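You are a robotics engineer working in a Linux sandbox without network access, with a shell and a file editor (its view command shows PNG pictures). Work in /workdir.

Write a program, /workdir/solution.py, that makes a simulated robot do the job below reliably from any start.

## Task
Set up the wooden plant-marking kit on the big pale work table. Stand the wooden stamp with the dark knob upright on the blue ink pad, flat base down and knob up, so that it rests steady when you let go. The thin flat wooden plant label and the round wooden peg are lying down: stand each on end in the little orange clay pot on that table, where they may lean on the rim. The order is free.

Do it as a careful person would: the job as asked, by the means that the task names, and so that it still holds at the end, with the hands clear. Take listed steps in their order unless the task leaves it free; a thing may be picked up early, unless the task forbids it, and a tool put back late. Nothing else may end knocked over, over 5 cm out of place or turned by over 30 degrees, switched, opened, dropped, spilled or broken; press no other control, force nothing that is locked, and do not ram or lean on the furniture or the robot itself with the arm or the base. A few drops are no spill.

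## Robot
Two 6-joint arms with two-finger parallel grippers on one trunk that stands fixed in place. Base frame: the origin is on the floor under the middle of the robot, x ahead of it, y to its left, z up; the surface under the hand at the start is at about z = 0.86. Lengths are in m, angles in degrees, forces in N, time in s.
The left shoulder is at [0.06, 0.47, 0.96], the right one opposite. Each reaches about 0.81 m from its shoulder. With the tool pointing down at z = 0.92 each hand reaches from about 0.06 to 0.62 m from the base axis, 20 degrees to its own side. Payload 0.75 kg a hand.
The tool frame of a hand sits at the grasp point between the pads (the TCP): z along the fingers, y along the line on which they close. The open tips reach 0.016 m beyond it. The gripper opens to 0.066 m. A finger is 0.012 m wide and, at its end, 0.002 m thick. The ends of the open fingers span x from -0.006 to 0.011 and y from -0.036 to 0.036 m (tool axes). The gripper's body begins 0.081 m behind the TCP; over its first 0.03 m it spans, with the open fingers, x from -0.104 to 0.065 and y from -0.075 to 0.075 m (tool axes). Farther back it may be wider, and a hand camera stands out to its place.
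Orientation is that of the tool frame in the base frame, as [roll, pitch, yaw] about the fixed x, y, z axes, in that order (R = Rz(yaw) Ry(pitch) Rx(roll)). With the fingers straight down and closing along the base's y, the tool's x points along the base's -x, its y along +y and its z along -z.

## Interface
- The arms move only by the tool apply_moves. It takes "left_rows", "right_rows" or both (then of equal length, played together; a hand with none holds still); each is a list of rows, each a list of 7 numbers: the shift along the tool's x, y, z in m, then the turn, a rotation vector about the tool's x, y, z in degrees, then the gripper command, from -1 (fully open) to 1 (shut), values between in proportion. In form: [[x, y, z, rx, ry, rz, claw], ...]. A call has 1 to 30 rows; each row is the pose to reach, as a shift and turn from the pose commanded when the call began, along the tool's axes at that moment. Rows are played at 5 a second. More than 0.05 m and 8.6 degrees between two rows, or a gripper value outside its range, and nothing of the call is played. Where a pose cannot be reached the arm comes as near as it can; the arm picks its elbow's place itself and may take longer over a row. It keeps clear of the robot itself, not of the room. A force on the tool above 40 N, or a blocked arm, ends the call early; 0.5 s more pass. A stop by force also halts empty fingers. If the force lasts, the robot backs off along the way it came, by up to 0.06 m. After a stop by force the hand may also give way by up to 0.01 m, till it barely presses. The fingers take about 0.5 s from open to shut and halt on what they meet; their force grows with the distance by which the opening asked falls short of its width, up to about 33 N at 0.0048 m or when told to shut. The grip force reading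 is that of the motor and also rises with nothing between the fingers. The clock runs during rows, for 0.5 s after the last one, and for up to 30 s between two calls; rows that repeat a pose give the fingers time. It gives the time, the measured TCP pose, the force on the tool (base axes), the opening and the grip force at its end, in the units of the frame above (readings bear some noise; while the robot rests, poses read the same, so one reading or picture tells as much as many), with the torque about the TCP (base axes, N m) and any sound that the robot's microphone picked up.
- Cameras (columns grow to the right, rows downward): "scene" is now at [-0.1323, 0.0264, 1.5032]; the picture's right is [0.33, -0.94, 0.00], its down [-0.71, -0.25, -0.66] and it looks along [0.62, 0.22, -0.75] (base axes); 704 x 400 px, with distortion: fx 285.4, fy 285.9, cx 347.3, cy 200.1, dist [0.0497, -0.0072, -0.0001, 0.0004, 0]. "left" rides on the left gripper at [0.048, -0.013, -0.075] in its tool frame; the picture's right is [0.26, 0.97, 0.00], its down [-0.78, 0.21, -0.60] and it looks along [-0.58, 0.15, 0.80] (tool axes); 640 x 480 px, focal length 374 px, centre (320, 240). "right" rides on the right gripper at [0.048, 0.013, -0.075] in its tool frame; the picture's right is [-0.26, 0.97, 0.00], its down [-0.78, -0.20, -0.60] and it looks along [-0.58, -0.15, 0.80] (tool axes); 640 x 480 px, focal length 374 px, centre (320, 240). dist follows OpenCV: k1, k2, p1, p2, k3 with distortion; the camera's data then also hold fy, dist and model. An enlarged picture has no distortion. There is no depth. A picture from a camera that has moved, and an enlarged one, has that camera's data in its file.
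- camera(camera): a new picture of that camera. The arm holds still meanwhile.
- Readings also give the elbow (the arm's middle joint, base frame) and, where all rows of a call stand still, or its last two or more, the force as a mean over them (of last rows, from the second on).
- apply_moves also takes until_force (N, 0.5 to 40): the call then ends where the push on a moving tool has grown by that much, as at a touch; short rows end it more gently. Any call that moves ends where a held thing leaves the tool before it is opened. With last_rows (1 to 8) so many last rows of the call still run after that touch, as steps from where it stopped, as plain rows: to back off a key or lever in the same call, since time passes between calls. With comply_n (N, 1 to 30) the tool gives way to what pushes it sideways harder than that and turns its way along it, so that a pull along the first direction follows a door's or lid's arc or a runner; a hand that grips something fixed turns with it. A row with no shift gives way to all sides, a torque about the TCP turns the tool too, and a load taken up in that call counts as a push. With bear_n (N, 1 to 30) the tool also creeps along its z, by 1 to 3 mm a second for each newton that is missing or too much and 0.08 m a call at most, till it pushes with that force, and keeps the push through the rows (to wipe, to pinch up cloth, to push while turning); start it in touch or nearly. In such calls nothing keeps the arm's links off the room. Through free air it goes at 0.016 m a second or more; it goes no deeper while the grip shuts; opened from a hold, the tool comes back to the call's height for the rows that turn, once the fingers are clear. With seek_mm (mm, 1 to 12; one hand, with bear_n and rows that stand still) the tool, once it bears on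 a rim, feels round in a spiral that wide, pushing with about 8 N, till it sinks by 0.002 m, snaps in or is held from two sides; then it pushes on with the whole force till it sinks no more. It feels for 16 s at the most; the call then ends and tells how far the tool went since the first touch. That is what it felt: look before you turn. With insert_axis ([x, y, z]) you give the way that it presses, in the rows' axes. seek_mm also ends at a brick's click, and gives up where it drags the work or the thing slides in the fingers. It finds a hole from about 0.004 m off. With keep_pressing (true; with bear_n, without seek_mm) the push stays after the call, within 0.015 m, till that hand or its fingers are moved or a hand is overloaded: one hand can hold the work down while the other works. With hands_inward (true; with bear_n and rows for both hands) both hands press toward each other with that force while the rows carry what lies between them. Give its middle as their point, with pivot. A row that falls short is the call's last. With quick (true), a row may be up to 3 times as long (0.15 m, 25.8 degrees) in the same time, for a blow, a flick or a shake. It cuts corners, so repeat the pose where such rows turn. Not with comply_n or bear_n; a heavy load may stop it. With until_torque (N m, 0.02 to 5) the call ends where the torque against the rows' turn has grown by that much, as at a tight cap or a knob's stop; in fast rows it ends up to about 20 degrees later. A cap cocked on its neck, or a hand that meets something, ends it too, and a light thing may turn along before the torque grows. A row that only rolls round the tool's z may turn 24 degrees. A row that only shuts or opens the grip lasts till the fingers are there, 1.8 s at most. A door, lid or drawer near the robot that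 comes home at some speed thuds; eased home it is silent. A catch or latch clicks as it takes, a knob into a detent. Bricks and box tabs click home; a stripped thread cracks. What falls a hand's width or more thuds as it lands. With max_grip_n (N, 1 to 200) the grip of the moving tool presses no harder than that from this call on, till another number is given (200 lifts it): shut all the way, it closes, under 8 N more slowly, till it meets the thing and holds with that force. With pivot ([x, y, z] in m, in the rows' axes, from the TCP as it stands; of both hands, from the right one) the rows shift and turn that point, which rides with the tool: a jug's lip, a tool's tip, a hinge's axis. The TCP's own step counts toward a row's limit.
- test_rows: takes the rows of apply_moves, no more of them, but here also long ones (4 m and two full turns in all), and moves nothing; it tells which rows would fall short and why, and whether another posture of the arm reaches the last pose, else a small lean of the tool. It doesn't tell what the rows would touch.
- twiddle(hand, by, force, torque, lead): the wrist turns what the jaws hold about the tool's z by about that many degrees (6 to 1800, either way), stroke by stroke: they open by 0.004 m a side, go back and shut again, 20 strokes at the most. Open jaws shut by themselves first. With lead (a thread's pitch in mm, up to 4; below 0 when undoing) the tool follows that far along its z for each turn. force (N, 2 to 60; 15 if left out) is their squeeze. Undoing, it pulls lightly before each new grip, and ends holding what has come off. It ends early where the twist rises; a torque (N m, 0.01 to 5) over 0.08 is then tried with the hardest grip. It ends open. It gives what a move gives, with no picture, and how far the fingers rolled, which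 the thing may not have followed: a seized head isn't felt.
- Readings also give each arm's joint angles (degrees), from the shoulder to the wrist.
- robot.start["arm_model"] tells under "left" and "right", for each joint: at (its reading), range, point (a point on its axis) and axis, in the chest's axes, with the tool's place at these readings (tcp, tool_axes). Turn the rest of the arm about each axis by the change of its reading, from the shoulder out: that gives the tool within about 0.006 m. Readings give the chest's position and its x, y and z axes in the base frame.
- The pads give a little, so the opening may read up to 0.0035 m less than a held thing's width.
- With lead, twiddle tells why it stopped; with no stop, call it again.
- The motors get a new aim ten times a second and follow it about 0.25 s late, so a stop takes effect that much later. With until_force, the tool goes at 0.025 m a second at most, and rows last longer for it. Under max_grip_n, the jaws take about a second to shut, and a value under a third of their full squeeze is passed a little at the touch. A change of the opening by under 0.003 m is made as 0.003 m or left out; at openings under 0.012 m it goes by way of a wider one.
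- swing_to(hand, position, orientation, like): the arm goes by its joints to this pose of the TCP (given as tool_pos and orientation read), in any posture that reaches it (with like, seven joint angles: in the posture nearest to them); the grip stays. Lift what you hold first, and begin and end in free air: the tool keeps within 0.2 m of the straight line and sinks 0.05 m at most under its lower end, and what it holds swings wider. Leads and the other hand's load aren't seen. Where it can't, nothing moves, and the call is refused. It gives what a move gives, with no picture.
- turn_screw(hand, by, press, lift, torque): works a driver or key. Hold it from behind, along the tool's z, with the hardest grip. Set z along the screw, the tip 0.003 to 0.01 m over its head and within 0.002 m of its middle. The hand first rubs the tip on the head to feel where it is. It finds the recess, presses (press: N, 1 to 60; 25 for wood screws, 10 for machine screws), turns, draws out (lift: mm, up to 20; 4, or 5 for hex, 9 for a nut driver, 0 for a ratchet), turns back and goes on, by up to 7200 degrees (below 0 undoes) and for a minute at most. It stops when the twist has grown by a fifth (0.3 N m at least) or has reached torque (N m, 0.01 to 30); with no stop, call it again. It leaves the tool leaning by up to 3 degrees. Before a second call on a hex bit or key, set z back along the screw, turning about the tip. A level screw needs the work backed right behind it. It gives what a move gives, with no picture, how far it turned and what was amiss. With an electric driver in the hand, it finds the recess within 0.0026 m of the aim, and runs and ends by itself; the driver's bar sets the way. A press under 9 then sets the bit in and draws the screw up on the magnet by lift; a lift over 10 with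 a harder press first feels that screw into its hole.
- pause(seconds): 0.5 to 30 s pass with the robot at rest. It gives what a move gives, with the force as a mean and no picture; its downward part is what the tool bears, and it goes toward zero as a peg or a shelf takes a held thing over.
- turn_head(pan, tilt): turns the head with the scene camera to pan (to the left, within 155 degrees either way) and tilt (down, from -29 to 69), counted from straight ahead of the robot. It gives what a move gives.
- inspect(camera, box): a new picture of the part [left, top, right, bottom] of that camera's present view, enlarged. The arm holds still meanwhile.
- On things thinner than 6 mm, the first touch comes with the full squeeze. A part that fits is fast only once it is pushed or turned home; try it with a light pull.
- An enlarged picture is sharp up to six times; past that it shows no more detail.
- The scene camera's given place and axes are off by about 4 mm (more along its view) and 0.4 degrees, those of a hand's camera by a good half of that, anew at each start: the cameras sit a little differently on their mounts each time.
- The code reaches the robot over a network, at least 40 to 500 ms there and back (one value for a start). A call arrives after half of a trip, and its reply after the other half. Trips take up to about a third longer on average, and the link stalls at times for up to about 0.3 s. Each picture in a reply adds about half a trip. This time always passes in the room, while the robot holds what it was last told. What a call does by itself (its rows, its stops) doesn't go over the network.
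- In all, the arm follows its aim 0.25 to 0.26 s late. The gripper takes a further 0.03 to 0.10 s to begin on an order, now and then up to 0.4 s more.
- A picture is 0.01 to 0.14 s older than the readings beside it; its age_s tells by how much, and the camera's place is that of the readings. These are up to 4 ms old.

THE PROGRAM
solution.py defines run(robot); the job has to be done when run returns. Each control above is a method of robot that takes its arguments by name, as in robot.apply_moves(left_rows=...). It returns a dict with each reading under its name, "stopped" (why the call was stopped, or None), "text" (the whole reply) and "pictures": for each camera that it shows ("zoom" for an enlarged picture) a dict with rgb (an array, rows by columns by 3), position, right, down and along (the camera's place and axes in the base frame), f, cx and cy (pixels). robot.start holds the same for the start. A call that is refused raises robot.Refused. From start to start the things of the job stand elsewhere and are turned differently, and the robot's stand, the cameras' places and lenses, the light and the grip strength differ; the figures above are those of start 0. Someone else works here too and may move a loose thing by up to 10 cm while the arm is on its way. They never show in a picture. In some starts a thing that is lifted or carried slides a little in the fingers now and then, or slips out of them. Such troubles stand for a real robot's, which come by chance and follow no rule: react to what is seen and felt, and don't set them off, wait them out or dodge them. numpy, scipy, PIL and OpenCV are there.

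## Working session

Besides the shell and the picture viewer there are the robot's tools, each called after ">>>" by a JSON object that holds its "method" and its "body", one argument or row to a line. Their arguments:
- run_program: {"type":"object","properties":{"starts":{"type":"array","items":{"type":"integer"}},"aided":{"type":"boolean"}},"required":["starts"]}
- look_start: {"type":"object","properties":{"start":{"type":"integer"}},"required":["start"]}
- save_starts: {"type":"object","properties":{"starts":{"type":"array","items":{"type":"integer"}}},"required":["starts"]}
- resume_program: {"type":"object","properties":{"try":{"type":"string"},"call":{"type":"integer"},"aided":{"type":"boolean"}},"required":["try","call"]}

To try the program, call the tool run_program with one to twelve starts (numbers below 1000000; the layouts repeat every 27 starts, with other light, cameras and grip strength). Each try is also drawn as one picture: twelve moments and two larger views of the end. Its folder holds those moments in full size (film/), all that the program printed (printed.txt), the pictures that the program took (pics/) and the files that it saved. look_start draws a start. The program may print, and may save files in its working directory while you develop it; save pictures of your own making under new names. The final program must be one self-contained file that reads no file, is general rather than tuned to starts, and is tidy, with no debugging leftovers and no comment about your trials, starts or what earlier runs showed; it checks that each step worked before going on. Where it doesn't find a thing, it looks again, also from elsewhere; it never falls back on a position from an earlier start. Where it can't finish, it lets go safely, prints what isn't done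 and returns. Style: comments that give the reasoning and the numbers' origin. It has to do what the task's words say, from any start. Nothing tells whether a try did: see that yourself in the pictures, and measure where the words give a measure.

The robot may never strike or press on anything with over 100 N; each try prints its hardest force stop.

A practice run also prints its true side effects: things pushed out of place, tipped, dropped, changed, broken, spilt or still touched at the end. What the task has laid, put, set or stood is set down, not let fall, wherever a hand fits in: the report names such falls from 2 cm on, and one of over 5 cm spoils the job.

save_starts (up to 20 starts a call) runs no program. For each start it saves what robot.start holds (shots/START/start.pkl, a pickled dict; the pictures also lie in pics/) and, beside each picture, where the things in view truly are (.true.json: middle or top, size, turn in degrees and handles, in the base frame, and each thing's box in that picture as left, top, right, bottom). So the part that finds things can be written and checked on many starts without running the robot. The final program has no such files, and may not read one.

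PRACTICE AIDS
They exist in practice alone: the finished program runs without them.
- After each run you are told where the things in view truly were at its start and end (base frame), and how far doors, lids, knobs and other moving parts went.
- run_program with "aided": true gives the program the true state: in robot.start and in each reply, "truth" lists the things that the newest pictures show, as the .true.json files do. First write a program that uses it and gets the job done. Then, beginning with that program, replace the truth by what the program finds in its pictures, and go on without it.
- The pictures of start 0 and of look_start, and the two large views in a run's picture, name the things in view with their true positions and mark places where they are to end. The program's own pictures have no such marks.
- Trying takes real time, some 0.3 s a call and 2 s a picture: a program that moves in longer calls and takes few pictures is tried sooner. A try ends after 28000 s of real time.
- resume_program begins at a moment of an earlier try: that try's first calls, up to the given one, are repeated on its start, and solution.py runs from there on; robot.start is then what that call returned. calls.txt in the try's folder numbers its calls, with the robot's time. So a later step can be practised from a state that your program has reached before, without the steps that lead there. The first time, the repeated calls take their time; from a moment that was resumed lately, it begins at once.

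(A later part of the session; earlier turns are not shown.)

>>> {"method": "run_program", "body": {
  "starts": [2000,2001,2002,2003,2004,2005,2006,2007,2008,2009,2010,2011]
}}

```text
start 2000: the program ran to its end; ended at 301 s after 187 calls; force stops 0; side effects: none; picture: runs/031_start2000/film.png
truly, at the start (base frame, m): rubber stamp middle [0.371, 0.433, 0.896], turned 23.0 degrees; ink pad middle [0.435, 0.327, 0.867], turned -162.0 degrees; dolly peg middle [0.287, 0.056, 0.867], turned 128.0 degrees; seedling pot middle [0.479, 0.159, 0.894], turned 8.0 degrees; plant label middle [0.25, 0.229, 0.862], turned 130.0 degrees; citrus press ram middle [0.65, -0.35, 1.122], slid to 0.0 (shut 0.0, open 0.075); nutcracker ram middle [0.65, -0.57, 1.05], slid to 0.0 (shut 0.0, open 0.06); grain mill crank middle [0.597, 0.407, 0.965], turned to 0.0 degrees (shut 0.0, open 360.0); nutcracker lever middle [0.715, -0.606, 1.182], turned to 0.0 degrees (shut 0.0, open 110.0); drinking glass middle [0.65, -0.35, 0.91], turned -71.0 degrees
truly, at the end (base frame, m): rubber stamp middle [0.434, 0.326, 0.911], turned 19.0 degrees; ink pad middle [0.435, 0.327, 0.867], turned -162.0 degrees; dolly peg middle [0.474, 0.151, 0.908], turned 61.0 degrees; seedling pot middle [0.479, 0.159, 0.894], turned 8.0 degrees; plant label middle [0.504, 0.15, 0.922], turned -106.0 degrees; grain mill crank middle [0.597, 0.407, 0.965], turned to 0.0 degrees (shut 0.0, open 360.0); nutcracker ram middle [0.65, -0.57, 1.05], slid to 0.0 (shut 0.0, open 0.06)
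truly, parts that move: citrus press ram slides from 0 (shut) to 75 (open) mm: 0 at the start, 0 to 0 on the way, 0 at the end; nutcracker ram slides from 0 (shut) to 60 (open) mm: 0 at the start, 0 to 0 on the way, 0 at the end; grain mill crank turns from 0 (shut) to 360 (open) degrees: 0 at the start, 0 to 0 on the way, 0 at the end; nutcracker lever turns from 0 (shut) to 110 (open) degrees: 0 at the start, 0 to 0 on the way, 0 at the end; coffee mill crank turns from 0 (shut) to 360 (open) degrees: 0 at the start, 0 to 0 on the way, 0 at the end
Trying again: the left arm was stopped (stopped in row 6 (left hand): the held thing left the tool; the commanded pose is now the measured one).
Trying again: the left arm was stopped (stopped in row 6 (left hand): the held thing left the tool; the commanded pose is now the measured one).
Done: the stamp stands on the pad, the peg and the label in the pot.

start 2001: the program ran to its end; ended at 184 s after 138 calls; force stops 0; side effects: none; picture: runs/031_start2001/film.png
truly, at the start (base frame, m): rubber stamp middle [0.401, 0.294, 0.896], turned -23.0 degrees; ink pad middle [0.512, 0.231, 0.867], turned 166.0 degrees; dolly peg middle [0.335, -0.014, 0.867], turned -136.0 degrees; seedling pot middle [0.346, 0.169, 0.894], turned -84.0 degrees; plant label middle [0.245, 0.132, 0.862], turned -122.0 degrees; grain mill crank middle [0.597, 0.357, 0.965], turned to 0.0 degrees (shut 0.0, open 360.0); citrus press ram middle [0.65, -0.4, 1.122], slid to 0.0 (shut 0.0, open 0.075); nutcracker ram middle [0.65, -0.62, 1.05], slid to 0.0 (shut 0.0, open 0.06); citrus press lever middle [0.716, -0.436, 1.294], turned to 0.0 degrees (shut 0.0, open 110.0); drinking glass middle [0.65, -0.4, 0.91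], turned -71.0 degrees
truly, at the end (base frame, m): rubber stamp middle [0.516, 0.229, 0.911], turned -3.0 degrees; ink pad middle [0.512, 0.231, 0.867], turned 166.0 degrees; dolly peg middle [0.366, 0.177, 0.914], turned -168.0 degrees; seedling pot middle [0.348, 0.171, 0.894], turned -86.0 degrees; plant label middle [0.328, 0.159, 0.92], turned -53.0 degrees; nutcracker ram middle [0.65, -0.62, 1.05], slid to 0.0 (shut 0.0, open 0.06); citrus press ram middle [0.65, -0.4, 1.122], slid to 0.0 (shut 0.0, open 0.075); grain mill crank middle [0.597, 0.357, 0.965], turned to 0.0 degrees (shut 0.0, open 360.0)
truly, parts that move: grain mill crank turns from 0 (shut) to 360 (open) degrees: 0 at the start, 0 to 0 on the way, 0 at the end; citrus press ram slides from 0 (shut) to 75 (open) mm: 0 at the start, 0 to 0 on the way, 0 at the end; nutcracker ram slides from 0 (shut) to 60 (open) mm: 0 at the start, 0 to 0 on the way, 0 at the end; citrus press lever turns from 0 (shut) to 110 (open) degrees: 0 at the start, 0 to 0 on the way, 0 at the end; coffee mill crank turns from 0 (shut) to 360 (open) degrees: 0 at the start, 0 to 0 on the way, 0 at the end
Done: the stamp stands on the pad, the peg and the label in the pot.

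start 2002: the program ran to its end; ended at 223 s after 144 calls; force stops 0; side effects: none; picture: runs/031_start2002/film.png
truly, at the start (base frame, m): rubber stamp middle [0.334, 0.237, 0.896], turned 79.0 degrees; ink pad middle [0.545, 0.181, 0.867], turned -179.0 degrees; dolly peg middle [0.328, 0.064, 0.867], turned 6.0 degrees; seedling pot middle [0.438, 0.057, 0.894], turned -161.0 degrees; plant label middle [0.247, 0.15, 0.862], turned -26.0 degrees; grain mill crank middle [0.597, 0.357, 0.965], turned to 0.0 degrees (shut 0.0, open 360.0); coffee mill crank middle [0.619, -0.04, 1.051], turned to 0.0 degrees (shut 0.0, open 360.0)
truly, at the end (base frame, m): rubber stamp middle [0.55, 0.18, 0.911], turned 166.0 degrees; ink pad middle [0.545, 0.181, 0.867], turned -179.0 degrees; dolly peg middle [0.419, 0.058, 0.914], turned -1.0 degrees; seedling pot middle [0.438, 0.057, 0.894], turned -161.0 degrees; plant label middle [0.449, 0.079, 0.924], turned 160.0 degrees; nutcracker ram middle [0.65, -0.62, 1.05], slid to 0.0 (shut 0.0, open 0.06); grain mill crank middle [0.597, 0.357, 0.965], turned to 0.0 degrees (shut 0.0, open 360.0); citrus press ram middle [0.65, -0.4, 1.122], slid to 0.0 (shut 0.0, open 0.075)
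truly, parts that move: grain mill crank turns from 0 (shut) to 360 (open) degrees: 0 at the start, 0 to 0 on the way, 0 at the end; coffee mill crank turns from 0 (shut) to 360 (open) degrees: 0 at the start, 0 to 0 on the way, 0 at the end; citrus press ram slides from 0 (shut) to 75 (open) mm: 0 at the start, 0 to 0 on the way, 0 at the end; nutcracker ram slides from 0 (shut) to 60 (open) mm: 0 at the start, 0 to 0 on the way, 0 at the end; nutcracker lever turns from 0 (shut) to 110 (open) degrees: 0 at the start, 0 to 0 on the way, 0 at the end; citrus press lever turns from 0 (shut) to 110 (open) degrees: 0 at the start, 0 to 0 on the way, 0 at the end
Done: the stamp stands on the pad, the peg and the label in the pot.

start 2003: the program ran to its end; ended at 249 s after 154 calls; force stops 0; side effects: none; picture: runs/031_start2003/film.png
truly, at the start (base frame, m): rubber stamp middle [0.377, 0.356, 0.896], turned 98.0 degrees; ink pad middle [0.424, 0.231, 0.867], turned -164.0 degrees; dolly peg middle [0.301, 0.098, 0.867], turned -27.0 degrees; seedling pot middle [0.486, 0.074, 0.894], turned -55.0 degrees; plant label middle [0.245, 0.258, 0.862], turned 164.0 degrees; grain mill crank middle [0.597, 0.357, 0.965], turned to 0.0 degrees (shut 0.0, open 360.0); citrus press ram middle [0.65, -0.4, 1.122], slid to 0.0 (shut 0.0, open 0.075); nutcracker ram middle [0.65, -0.62, 1.05], slid to 0.0 (shut 0.0, open 0.06); drinking glass middle [0.65, -0.4, 0.91], turned -71.0 degrees
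truly, at the end (base frame, m): rubber stamp middle [0.419, 0.227, 0.911], turned 30.0 degrees; ink pad middle [0.424, 0.231, 0.867], turned -165.0 degrees; dolly peg middle [0.503, 0.08, 0.915], turned 31.0 degrees; seedling pot middle [0.486, 0.074, 0.894], turned -55.0 degrees; plant label middle [0.461, 0.086, 0.923], turned -122.0 degrees; nutcracker ram middle [0.65, -0.62, 1.05], slid to 0.0 (shut 0.0, open 0.06); citrus press ram middle [0.65, -0.4, 1.122], slid to 0.0 (shut 0.0, open 0.075); grain mill crank middle [0.597, 0.357, 0.965], turned to 0.0 degrees (shut 0.0, open 360.0)
truly, parts that move: grain mill crank turns from 0 (shut) to 360 (open) degrees: 0 at the start, 0 to 0 on the way, 0 at the end; citrus press ram slides from 0 (shut) to 75 (open) mm: 0 at the start, 0 to 0 on the way, 0 at the end; nutcracker ram slides from 0 (shut) to 60 (open) mm: 0 at the start, 0 to 0 on the way, 0 at the end; coffee mill crank turns from 0 (shut) to 360 (open) degrees: 0 at the start, 0 to 0 on the way, 0 at the end; citrus press lever turns from 0 (shut) to 110 (open) degrees: 0 at the start, 0 to 0 on the way, 0 at the end; nutcracker lever turns from 0 (shut) to 110 (open) degrees: 0 at the start, 0 to 0 on the way, 0 at the end
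Trying again: the peg is not where it was.
Done: the stamp stands on the pad, the peg and the label in the pot.

start 2004: the program ran to its end; ended at 176 s after 126 calls; force stops 0; side effects: none; picture: runs/031_start2004/film.png
truly, at the start (base frame, m): rubber stamp middle [0.316, 0.243, 0.896], turned 150.0 degrees; ink pad middle [0.6, 0.133, 0.867], turned 77.0 degrees; dolly peg middle [0.411, -0.193, 0.867], turned 139.0 degrees; seedling pot middle [0.447, 0.132, 0.894], turned 13.0 degrees; plant label middle [0.327, -0.047, 0.862], turned 44.0 degrees; coffee mill crank middle [0.669, 0.01, 1.051], turned to 0.0 degrees (shut 0.0, open 360.0); grain mill crank middle [0.647, 0.408, 0.965], turned to 0.0 degrees (shut 0.0, open 360.0)
truly, at the end (base frame, m): rubber stamp middle [0.604, 0.135, 0.911], turned 93.0 degrees; ink pad middle [0.6, 0.133, 0.867], turned 77.0 degrees; dolly peg middle [0.447, 0.152, 0.916], turned 87.0 degrees; seedling pot middle [0.447, 0.132, 0.894], turned 13.0 degrees; plant label middle [0.441, 0.108, 0.92], turned 171.0 degrees
truly, parts that move: coffee mill crank turns from 0 (shut) to 360 (open) degrees: 0 at the start, 0 to 0 on the way, 0 at the end; grain mill crank turns from 0 (shut) to 360 (open) degrees: 0 at the start, 0 to 0 on the way, 0 at the end; citrus press ram slides from 0 (shut) to 75 (open) mm: 0 at the start, 0 to 0 on the way, 0 at the end; nutcracker ram slides from 0 (shut) to 60 (open) mm: 0 at the start, 0 to 0 on the way, 0 at the end; citrus press lever turns from 0 (shut) to 110 (open) degrees: 0 at the start, 0 to 0 on the way, 0 at the end; nutcracker lever turns from 0 (shut) to 110 (open) degrees: 0 at the start, 0 to 0 on the way, 0 at the end
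Done: the stamp stands on the pad, the peg and the label in the pot.

start 2005: the program ran to its end; ended at 222 s after 142 calls; force stops 0; side effects: none; picture: runs/031_start2005/film.png
truly, at the start (base frame, m): rubber stamp middle [0.364, 0.204, 0.896], turned -83.0 degrees; ink pad middle [0.534, 0.303, 0.867], turned -111.0 degrees; dolly peg middle [0.515, -0.125, 0.867], turned 155.0 degrees; seedling pot middle [0.474, 0.024, 0.894], turned -80.0 degrees; plant label middle [0.324, -0.024, 0.862], turned -42.0 degrees; coffee mill crank middle [0.619, 0.01, 1.051], turned to 0.0 degrees (shut 0.0, open 360.0); grain mill crank middle [0.597, 0.407, 0.965], turned to 0.0 degrees (shut 0.0, open 360.0)
truly, at the end (base frame, m): rubber stamp middle [0.531, 0.302, 0.911], turned -96.0 degrees; ink pad middle [0.534, 0.303, 0.867], turned -112.0 degrees; dolly peg middle [0.477, 0.043, 0.915], turned 74.0 degrees; seedling pot middle [0.474, 0.024, 0.894], turned -80.0 degrees; plant label middle [0.471, -0.002, 0.923], turned -11.0 degrees; nutcracker ram middle [0.65, -0.57, 1.05], slid to 0.0 (shut 0.0, open 0.06); grain mill crank middle [0.597, 0.407, 0.965], turned to 0.0 degrees (shut 0.0, open 360.0)
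truly, parts that move: coffee mill crank turns from 0 (shut) to 360 (open) degrees: 0 at the start, 0 to 0 on the way, 0 at the end; grain mill crank turns from 0 (shut) to 360 (open) degrees: 0 at the start, 0 to 0 on the way, 0 at the end; nutcracker ram slides from 0 (shut) to 60 (open) mm: 0 at the start, 0 to 0 on the way, 0 at the end; citrus press ram slides from 0 (shut) to 75 (open) mm: 0 at the start, 0 to 0 on the way, 0 at the end; nutcracker lever turns from 0 (shut) to 110 (open) degrees: 0 at the start, 0 to 0 on the way, 0 at the end; citrus press lever turns from 0 (shut) to 110 (open) degrees: 0 at the start, 0 to 0 on the way, 0 at the end
Done: the stamp stands on the pad, the peg and the label in the pot.

start 2006: the program ran to its end; ended at 172 s after 134 calls; force stops 0; side effects: none; picture: runs/031_start2006/film.png
truly, at the start (base frame, m): rubber stamp middle [0.439, 0.268, 0.896], turned 67.0 degrees; ink pad middle [0.543, 0.218, 0.867], turned 5.0 degrees; dolly peg middle [0.275, 0.135, 0.867], turned -175.0 degrees; seedling pot middle [0.404, 0.121, 0.894], turned -116.0 degrees; plant label middle [0.248, 0.272, 0.862], turned -48.0 degrees; grain mill crank middle [0.597, 0.407, 0.965], turned to 0.0 degrees (shut 0.0, open 360.0); citrus press ram middle [0.65, -0.35, 1.122], slid to 0.0 (shut 0.0, open 0.075); nutcracker ram middle [0.65, -0.57, 1.05], slid to 0.0 (shut 0.0, open 0.06); nutcracker lever middle [0.715, -0.606, 1.182], turned to 0.0 degrees (shut 0.0, open 110.0); citrus press lever middle [0.716, -0.386, 1.294], turned to 0.0 degrees (shut 0.0, open 110.0)
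truly, at the end (base frame, m): rubber stamp middle [0.545, 0.22, 0.911], turned 17.0 degrees; ink pad middle [0.543, 0.218, 0.867], turned 5.0 degrees; dolly peg middle [0.391, 0.107, 0.916], turned -126.0 degrees; seedling pot middle [0.404, 0.121, 0.894], turned -115.0 degrees; plant label middle [0.405, 0.146, 0.921], turned 176.0 degrees; nutcracker ram middle [0.65, -0.57, 1.05], slid to 0.0 (shut 0.0, open 0.06); grain mill crank middle [0.597, 0.407, 0.965], turned to 0.0 degrees (shut 0.0, open 360.0)
truly, parts that move: grain mill crank turns from 0 (shut) to 360 (open) degrees: 0 at the start, 0 to 0 on the way, 0 at the end; citrus press ram slides from 0 (shut) to 75 (open) mm: 0 at the start, 0 to 0 on the way, 0 at the end; nutcracker ram slides from 0 (shut) to 60 (open) mm: 0 at the start, 0 to 0 on the way, 0 at the end; nutcracker lever turns from 0 (shut) to 110 (open) degrees: 0 at the start, 0 to 0 on the way, 0 at the end; citrus press lever turns from 0 (shut) to 110 (open) degrees: 0 at the start, 0 to 0 on the way, 0 at the end; coffee mill crank turns from 0 (shut) to 360 (open) degrees: 0 at the start, 0 to 0 on the way, 0 at the end
Done: the stamp stands on the pad, the peg and the label in the pot.

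start 2007: the program ran to its end; ended at 213 s after 151 calls; force stops 0; side effects: none; picture: runs/031_start2007/film.png
truly, at the start (base frame, m): rubber stamp middle [0.336, 0.099, 0.896], turned -135.0 degrees; ink pad middle [0.327, 0.318, 0.867], turned -170.0 degrees; dolly peg middle [0.253, -0.07, 0.867], turned 22.0 degrees; seedling pot middle [0.428, -0.048, 0.894], turned -173.0 degrees; plant label middle [0.337, -0.009, 0.862], turned -173.0 degrees; coffee mill crank middle [0.619, 0.06, 1.051], turned to 0.0 degrees (shut 0.0, open 360.0); grain mill crank middle [0.597, 0.457, 0.965], turned to 0.0 degrees (shut 0.0, open 360.0); citrus press ram middle [0.65, -0.3, 1.122], slid to 0.0 (shut 0.0, open 0.075)
truly, at the end (base frame, m): rubber stamp middle [0.322, 0.315, 0.911], turned -155.0 degrees; ink pad middle [0.327, 0.318, 0.867], turned -170.0 degrees; dolly peg middle [0.418, -0.032, 0.914], turned -67.0 degrees; seedling pot middle [0.428, -0.048, 0.894], turned -173.0 degrees; plant label middle [0.451, -0.061, 0.924], turned 59.0 degrees; grain mill crank middle [0.597, 0.457, 0.965], turned to 0.0 degrees (shut 0.0, open 360.0); nutcracker ram middle [0.65, -0.52, 1.05], slid to 0.0 (shut 0.0, open 0.06)
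truly, parts that move: coffee mill crank turns from 0 (shut) to 360 (open) degrees: 0 at the start, 0 to 0 on the way, 0 at the end; grain mill crank turns from 0 (shut) to 360 (open) degrees: 0 at the start, 0 to 0 on the way, 0 at the end; citrus press ram slides from 0 (shut) to 75 (open) mm: 0 at the start, 0 to 0 on the way, 0 at the end; nutcracker ram slides from 0 (shut) to 60 (open) mm: 0 at the start, 0 to 0 on the way, 0 at the end; nutcracker lever turns from 0 (shut) to 110 (open) degrees: 0 at the start, 0 to 0 on the way, 0 at the end; citrus press lever turns from 0 (shut) to 110 (open) degrees: 0 at the start, 0 to 0 on the way, 0 at the end
Done: the stamp stands on the pad, the peg and the label in the pot.

start 2008: the program ran to its end; ended at 175 s after 139 calls; force stops 0; side effects: none; picture: runs/031_start2008/film.png
truly, at the start (base frame, m): rubber stamp middle [0.301, -0.078, 0.896], turned 72.0 degrees; ink pad middle [0.414, 0.05, 0.867], turned -132.0 degrees; dolly peg middle [0.351, -0.376, 0.867], turned -171.0 degrees; seedling pot middle [0.428, -0.164, 0.894], turned 2.0 degrees; plant label middle [0.245, -0.21, 0.862], turned 170.0 degrees; citrus press ram middle [0.65, -0.35, 1.122], slid to 0.0 (shut 0.0, open 0.075); grain mill crank middle [0.597, 0.407, 0.965], turned to 0.0 degrees (shut 0.0, open 360.0); drinking glass middle [0.65, -0.35, 0.91], turned -71.0 degrees; coffee mill crank middle [0.619, 0.01, 1.051], turned to 0.0 degrees (shut 0.0, open 360.0)
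truly, at the end (base frame, m): rubber stamp middle [0.416, 0.051, 0.911], turned 60.0 degrees; ink pad middle [0.414, 0.05, 0.867], turned -132.0 degrees; dolly peg middle [0.417, -0.149, 0.913], turned -62.0 degrees; seedling pot middle [0.428, -0.164, 0.894], turned 3.0 degrees; plant label middle [0.427, -0.189, 0.922], turned 178.0 degrees; nutcracker ram middle [0.65, -0.57, 1.05], slid to 0.0 (shut 0.0, open 0.06); grain mill crank middle [0.597, 0.407, 0.965], turned to 0.0 degrees (shut 0.0, open 360.0); citrus press ram middle [0.65, -0.35, 1.122], slid to 0.0 (shut 0.0, open 0.075)
truly, parts that move: citrus press ram slides from 0 (shut) to 75 (open) mm: 0 at the start, 0 to 0 on the way, 0 at the end; grain mill crank turns from 0 (shut) to 360 (open) degrees: 0 at the start, 0 to 0 on the way, 0 at the end; coffee mill crank turns from 0 (shut) to 360 (open) degrees: 0 at the start, 0 to 0 on the way, 0 at the end; nutcracker ram slides from 0 (shut) to 60 (open) mm: 0 at the start, 0 to 0 on the way, 0 at the end; nutcracker lever turns from 0 (shut) to 110 (open) degrees: 0 at the start, 0 to 0 on the way, 0 at the end; passata mill crank turns from 0 (shut) to 360 (open) degrees: 0 at the start, 0 to 0 on the way, 0 at the end; citrus press lever turns from 0 (shut) to 110 (open) degrees: 0 at the start, 0 to 0 on the way, 0 at the end
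Done: the stamp stands on the pad, the peg and the label in the pot.

start 2009: the program ran to its end; ended at 187 s after 134 calls; force stops 0; side effects: none; picture: runs/031_start2009/film.png
truly, at the start (base frame, m): rubber stamp middle [0.382, 0.027, 0.896], turned 114.0 degrees; ink pad middle [0.517, 0.123, 0.867], turned 167.0 degrees; dolly peg middle [0.253, -0.299, 0.867], turned 176.0 degrees; seedling pot middle [0.334, -0.199, 0.894], turned 20.0 degrees; plant label middle [0.339, -0.084, 0.862], turned -69.0 degrees; citrus press ram middle [0.65, -0.4, 1.122], slid to 0.0 (shut 0.0, open 0.075); drinking glass middle [0.65, -0.4, 0.91], turned -71.0 degrees; coffee mill crank middle [0.619, -0.04, 1.051], turned to 0.0 degrees (shut 0.0, open 360.0); nutcracker ram middle [0.65, -0.62, 1.05], slid to 0.0 (shut 0.0, open 0.06); pottery mug middle [0.696, -0.169, 0.906], turned -140.0 degrees
truly, at the end (base frame, m): rubber stamp middle [0.522, 0.122, 0.911], turned 159.0 degrees; ink pad middle [0.517, 0.123, 0.867], turned 167.0 degrees; dolly peg middle [0.353, -0.209, 0.914], turned 160.0 degrees; seedling pot middle [0.334, -0.199, 0.894], turned 20.0 degrees; plant label middle [0.321, -0.179, 0.919], turned -141.0 degrees; nutcracker ram middle [0.65, -0.62, 1.05], slid to 0.0 (shut 0.0, open 0.06); citrus press ram middle [0.65, -0.4, 1.122], slid to 0.0 (shut 0.0, open 0.075); grain mill crank middle [0.597, 0.357, 0.965], turned to 0.0 degrees (shut 0.0, open 360.0)
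truly, parts that move: citrus press ram slides from 0 (shut) to 75 (open) mm: 0 at the start, 0 to 0 on the way, 0 at the end; coffee mill crank turns from 0 (shut) to 360 (open) degrees: 0 at the start, 0 to 0 on the way, 0 at the end; nutcracker ram slides from 0 (shut) to 60 (open) mm: 0 at the start, 0 to 0 on the way, 0 at the end; grain mill crank turns from 0 (shut) to 360 (open) degrees: 0 at the start, 0 to 0 on the way, 0 at the end; citrus press lever turns from 0 (shut) to 110 (open) degrees: 0 at the start, 0 to 0 on the way, 0 at the end; nutcracker lever turns from 0 (shut) to 110 (open) degrees: 0 at the start, 0 to 0 on the way, 0 at the end
Done: the stamp stands on the pad, the peg and the label in the pot.

start 2010: the program ran to its end; ended at 182 s after 133 calls; force stops 0; side effects: none; picture: runs/031_start2010/film.png
truly, at the start (base frame, m): rubber stamp middle [0.302, 0.373, 0.896], turned -96.0 degrees; ink pad middle [0.359, 0.245, 0.867], turned 13.0 degrees; dolly peg middle [0.358, -0.014, 0.867], turned 15.0 degrees; seedling pot middle [0.474, 0.092, 0.894], turned -123.0 degrees; plant label middle [0.309, 0.146, 0.862], turned -49.0 degrees; grain mill crank middle [0.647, 0.457, 0.965], turned to 0.0 degrees (shut 0.0, open 360.0); nutcracker ram middle [0.7, -0.52, 1.05], slid to 0.0 (shut 0.0, open 0.06); citrus press ram middle [0.7, -0.3, 1.122], slid to 0.0 (shut 0.0, open 0.075)
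truly, at the end (base frame, m): rubber stamp middle [0.355, 0.251, 0.911], turned -152.0 degrees; ink pad middle [0.359, 0.245, 0.867], turned 13.0 degrees; dolly peg middle [0.472, 0.112, 0.914], turned -100.0 degrees; seedling pot middle [0.474, 0.092, 0.894], turned -123.0 degrees; plant label middle [0.481, 0.07, 0.92], turned 20.0 degrees
truly, parts that move: grain mill crank turns from 0 (shut) to 360 (open) degrees: 0 at the start, 0 to 0 on the way, 0 at the end; nutcracker ram slides from 0 (shut) to 60 (open) mm: 0 at the start, 0 to 0 on the way, 0 at the end; citrus press ram slides from 0 (shut) to 75 (open) mm: 0 at the start, 0 to 0 on the way, 0 at the end; coffee mill crank turns from 0 (shut) to 360 (open) degrees: 0 at the start, 0 to 0 on the way, 0 at the end; citrus press lever turns from 0 (shut) to 110 (open) degrees: 0 at the start, 0 to 0 on the way, 0 at the end; nutcracker lever turns from 0 (shut) to 110 (open) degrees: 0 at the start, 0 to 0 on the way, 0 at the end
Done: the stamp stands on the pad, the peg and the label in the pot.

start 2011: the program ran to its end; ended at 185 s after 142 calls; force stops 0; side effects: none; picture: runs/031_start2011/film.png
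truly, at the start (base frame, m): rubber stamp middle [0.405, 0.103, 0.896], turned -140.0 degrees; ink pad middle [0.555, 0.071, 0.867], turned -73.0 degrees; dolly peg middle [0.412, -0.38, 0.867], turned 67.0 degrees; seedling pot middle [0.558, -0.18, 0.894], turned 178.0 degrees; plant label middle [0.248, -0.199, 0.862], turned 41.0 degrees; grain mill crank middle [0.597, 0.357, 0.965], turned to 0.0 degrees (shut 0.0, open 360.0); coffee mill crank middle [0.619, -0.04, 1.051], turned to 0.0 degrees (shut 0.0, open 360.0); citrus press ram middle [0.65, -0.4, 1.122], slid to 0.0 (shut 0.0, open 0.075)
truly, at the end (base frame, m): rubber stamp middle [0.554, 0.069, 0.911], turned -91.0 degrees; ink pad middle [0.555, 0.071, 0.867], turned -73.0 degrees; dolly peg middle [0.576, -0.178, 0.915], turned 6.0 degrees; seedling pot middle [0.558, -0.18, 0.894], turned 178.0 degrees; plant label middle [0.543, -0.201, 0.923], turned -35.0 degrees; nutcracker ram middle [0.65, -0.62, 1.05], slid to 0.0 (shut 0.0, open 0.06); citrus press ram middle [0.65, -0.4, 1.122], slid to 0.0 (shut 0.0, open 0.075); grain mill crank middle [0.597, 0.357, 0.965], turned to 0.0 degrees (shut 0.0, open 360.0)
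truly, parts that move: grain mill crank turns from 0 (shut) to 360 (open) degrees: 0 at the start, 0 to 0 on the way, 0 at the end; coffee mill crank turns from 0 (shut) to 360 (open) degrees: 0 at the start, 0 to 0 on the way, 0 at the end; citrus press ram slides from 0 (shut) to 75 (open) mm: 0 at the start, 0 to 0 on the way, 0 at the end; nutcracker ram slides from 0 (shut) to 60 (open) mm: 0 at the start, 0 to 0 on the way, 0 at the end; nutcracker lever turns from 0 (shut) to 110 (open) degrees: 0 at the start, 0 to 0 on the way, 0 at the end; citrus press lever turns from 0 (shut) to 110 (open) degrees: 0 at the start, 0 to 0 on the way, 0 at the end
Done: the stamp stands on the pad, the peg and the label in the pot.
```

View /workdir/runs/031_start2000/film.png

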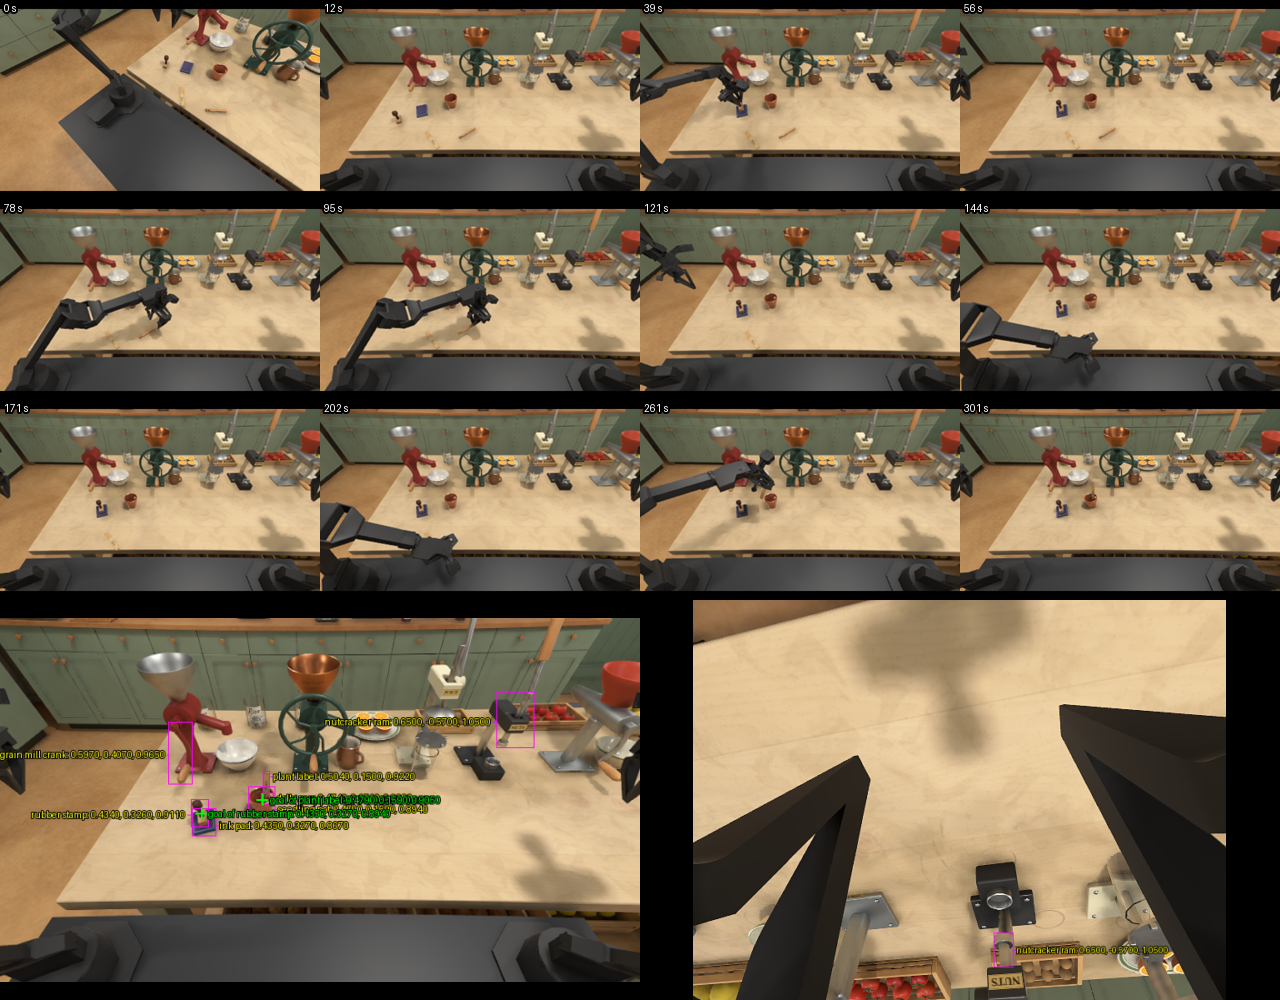

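```bash
cd /workdir/runs/031_start2000 && ls && cat printed.txt && cut -c1-220 calls.txt | grep -n -i "stop\|left the tool\|thud" | head; head -5 calls.txt | cut -c1-200
```

```text
calls.txt
film
film.png
pics
printed.txt
solution.py
Trying again: the left arm was stopped (stopped in row 6 (left hand): the held thing left the tool; the commanded pose is now the measured one).
Trying again: the left arm was stopped (stopped in row 6 (left hand): the held thing left the tool; the commanded pose is now the measured one).
Done: the stamp stands on the pad, the peg and the label in the pot.
1 2.1 s apply_moves
2 3.7 s apply_moves
3 5.5 s turn_head
4 5.8 s camera
5 6.2 s inspect
```

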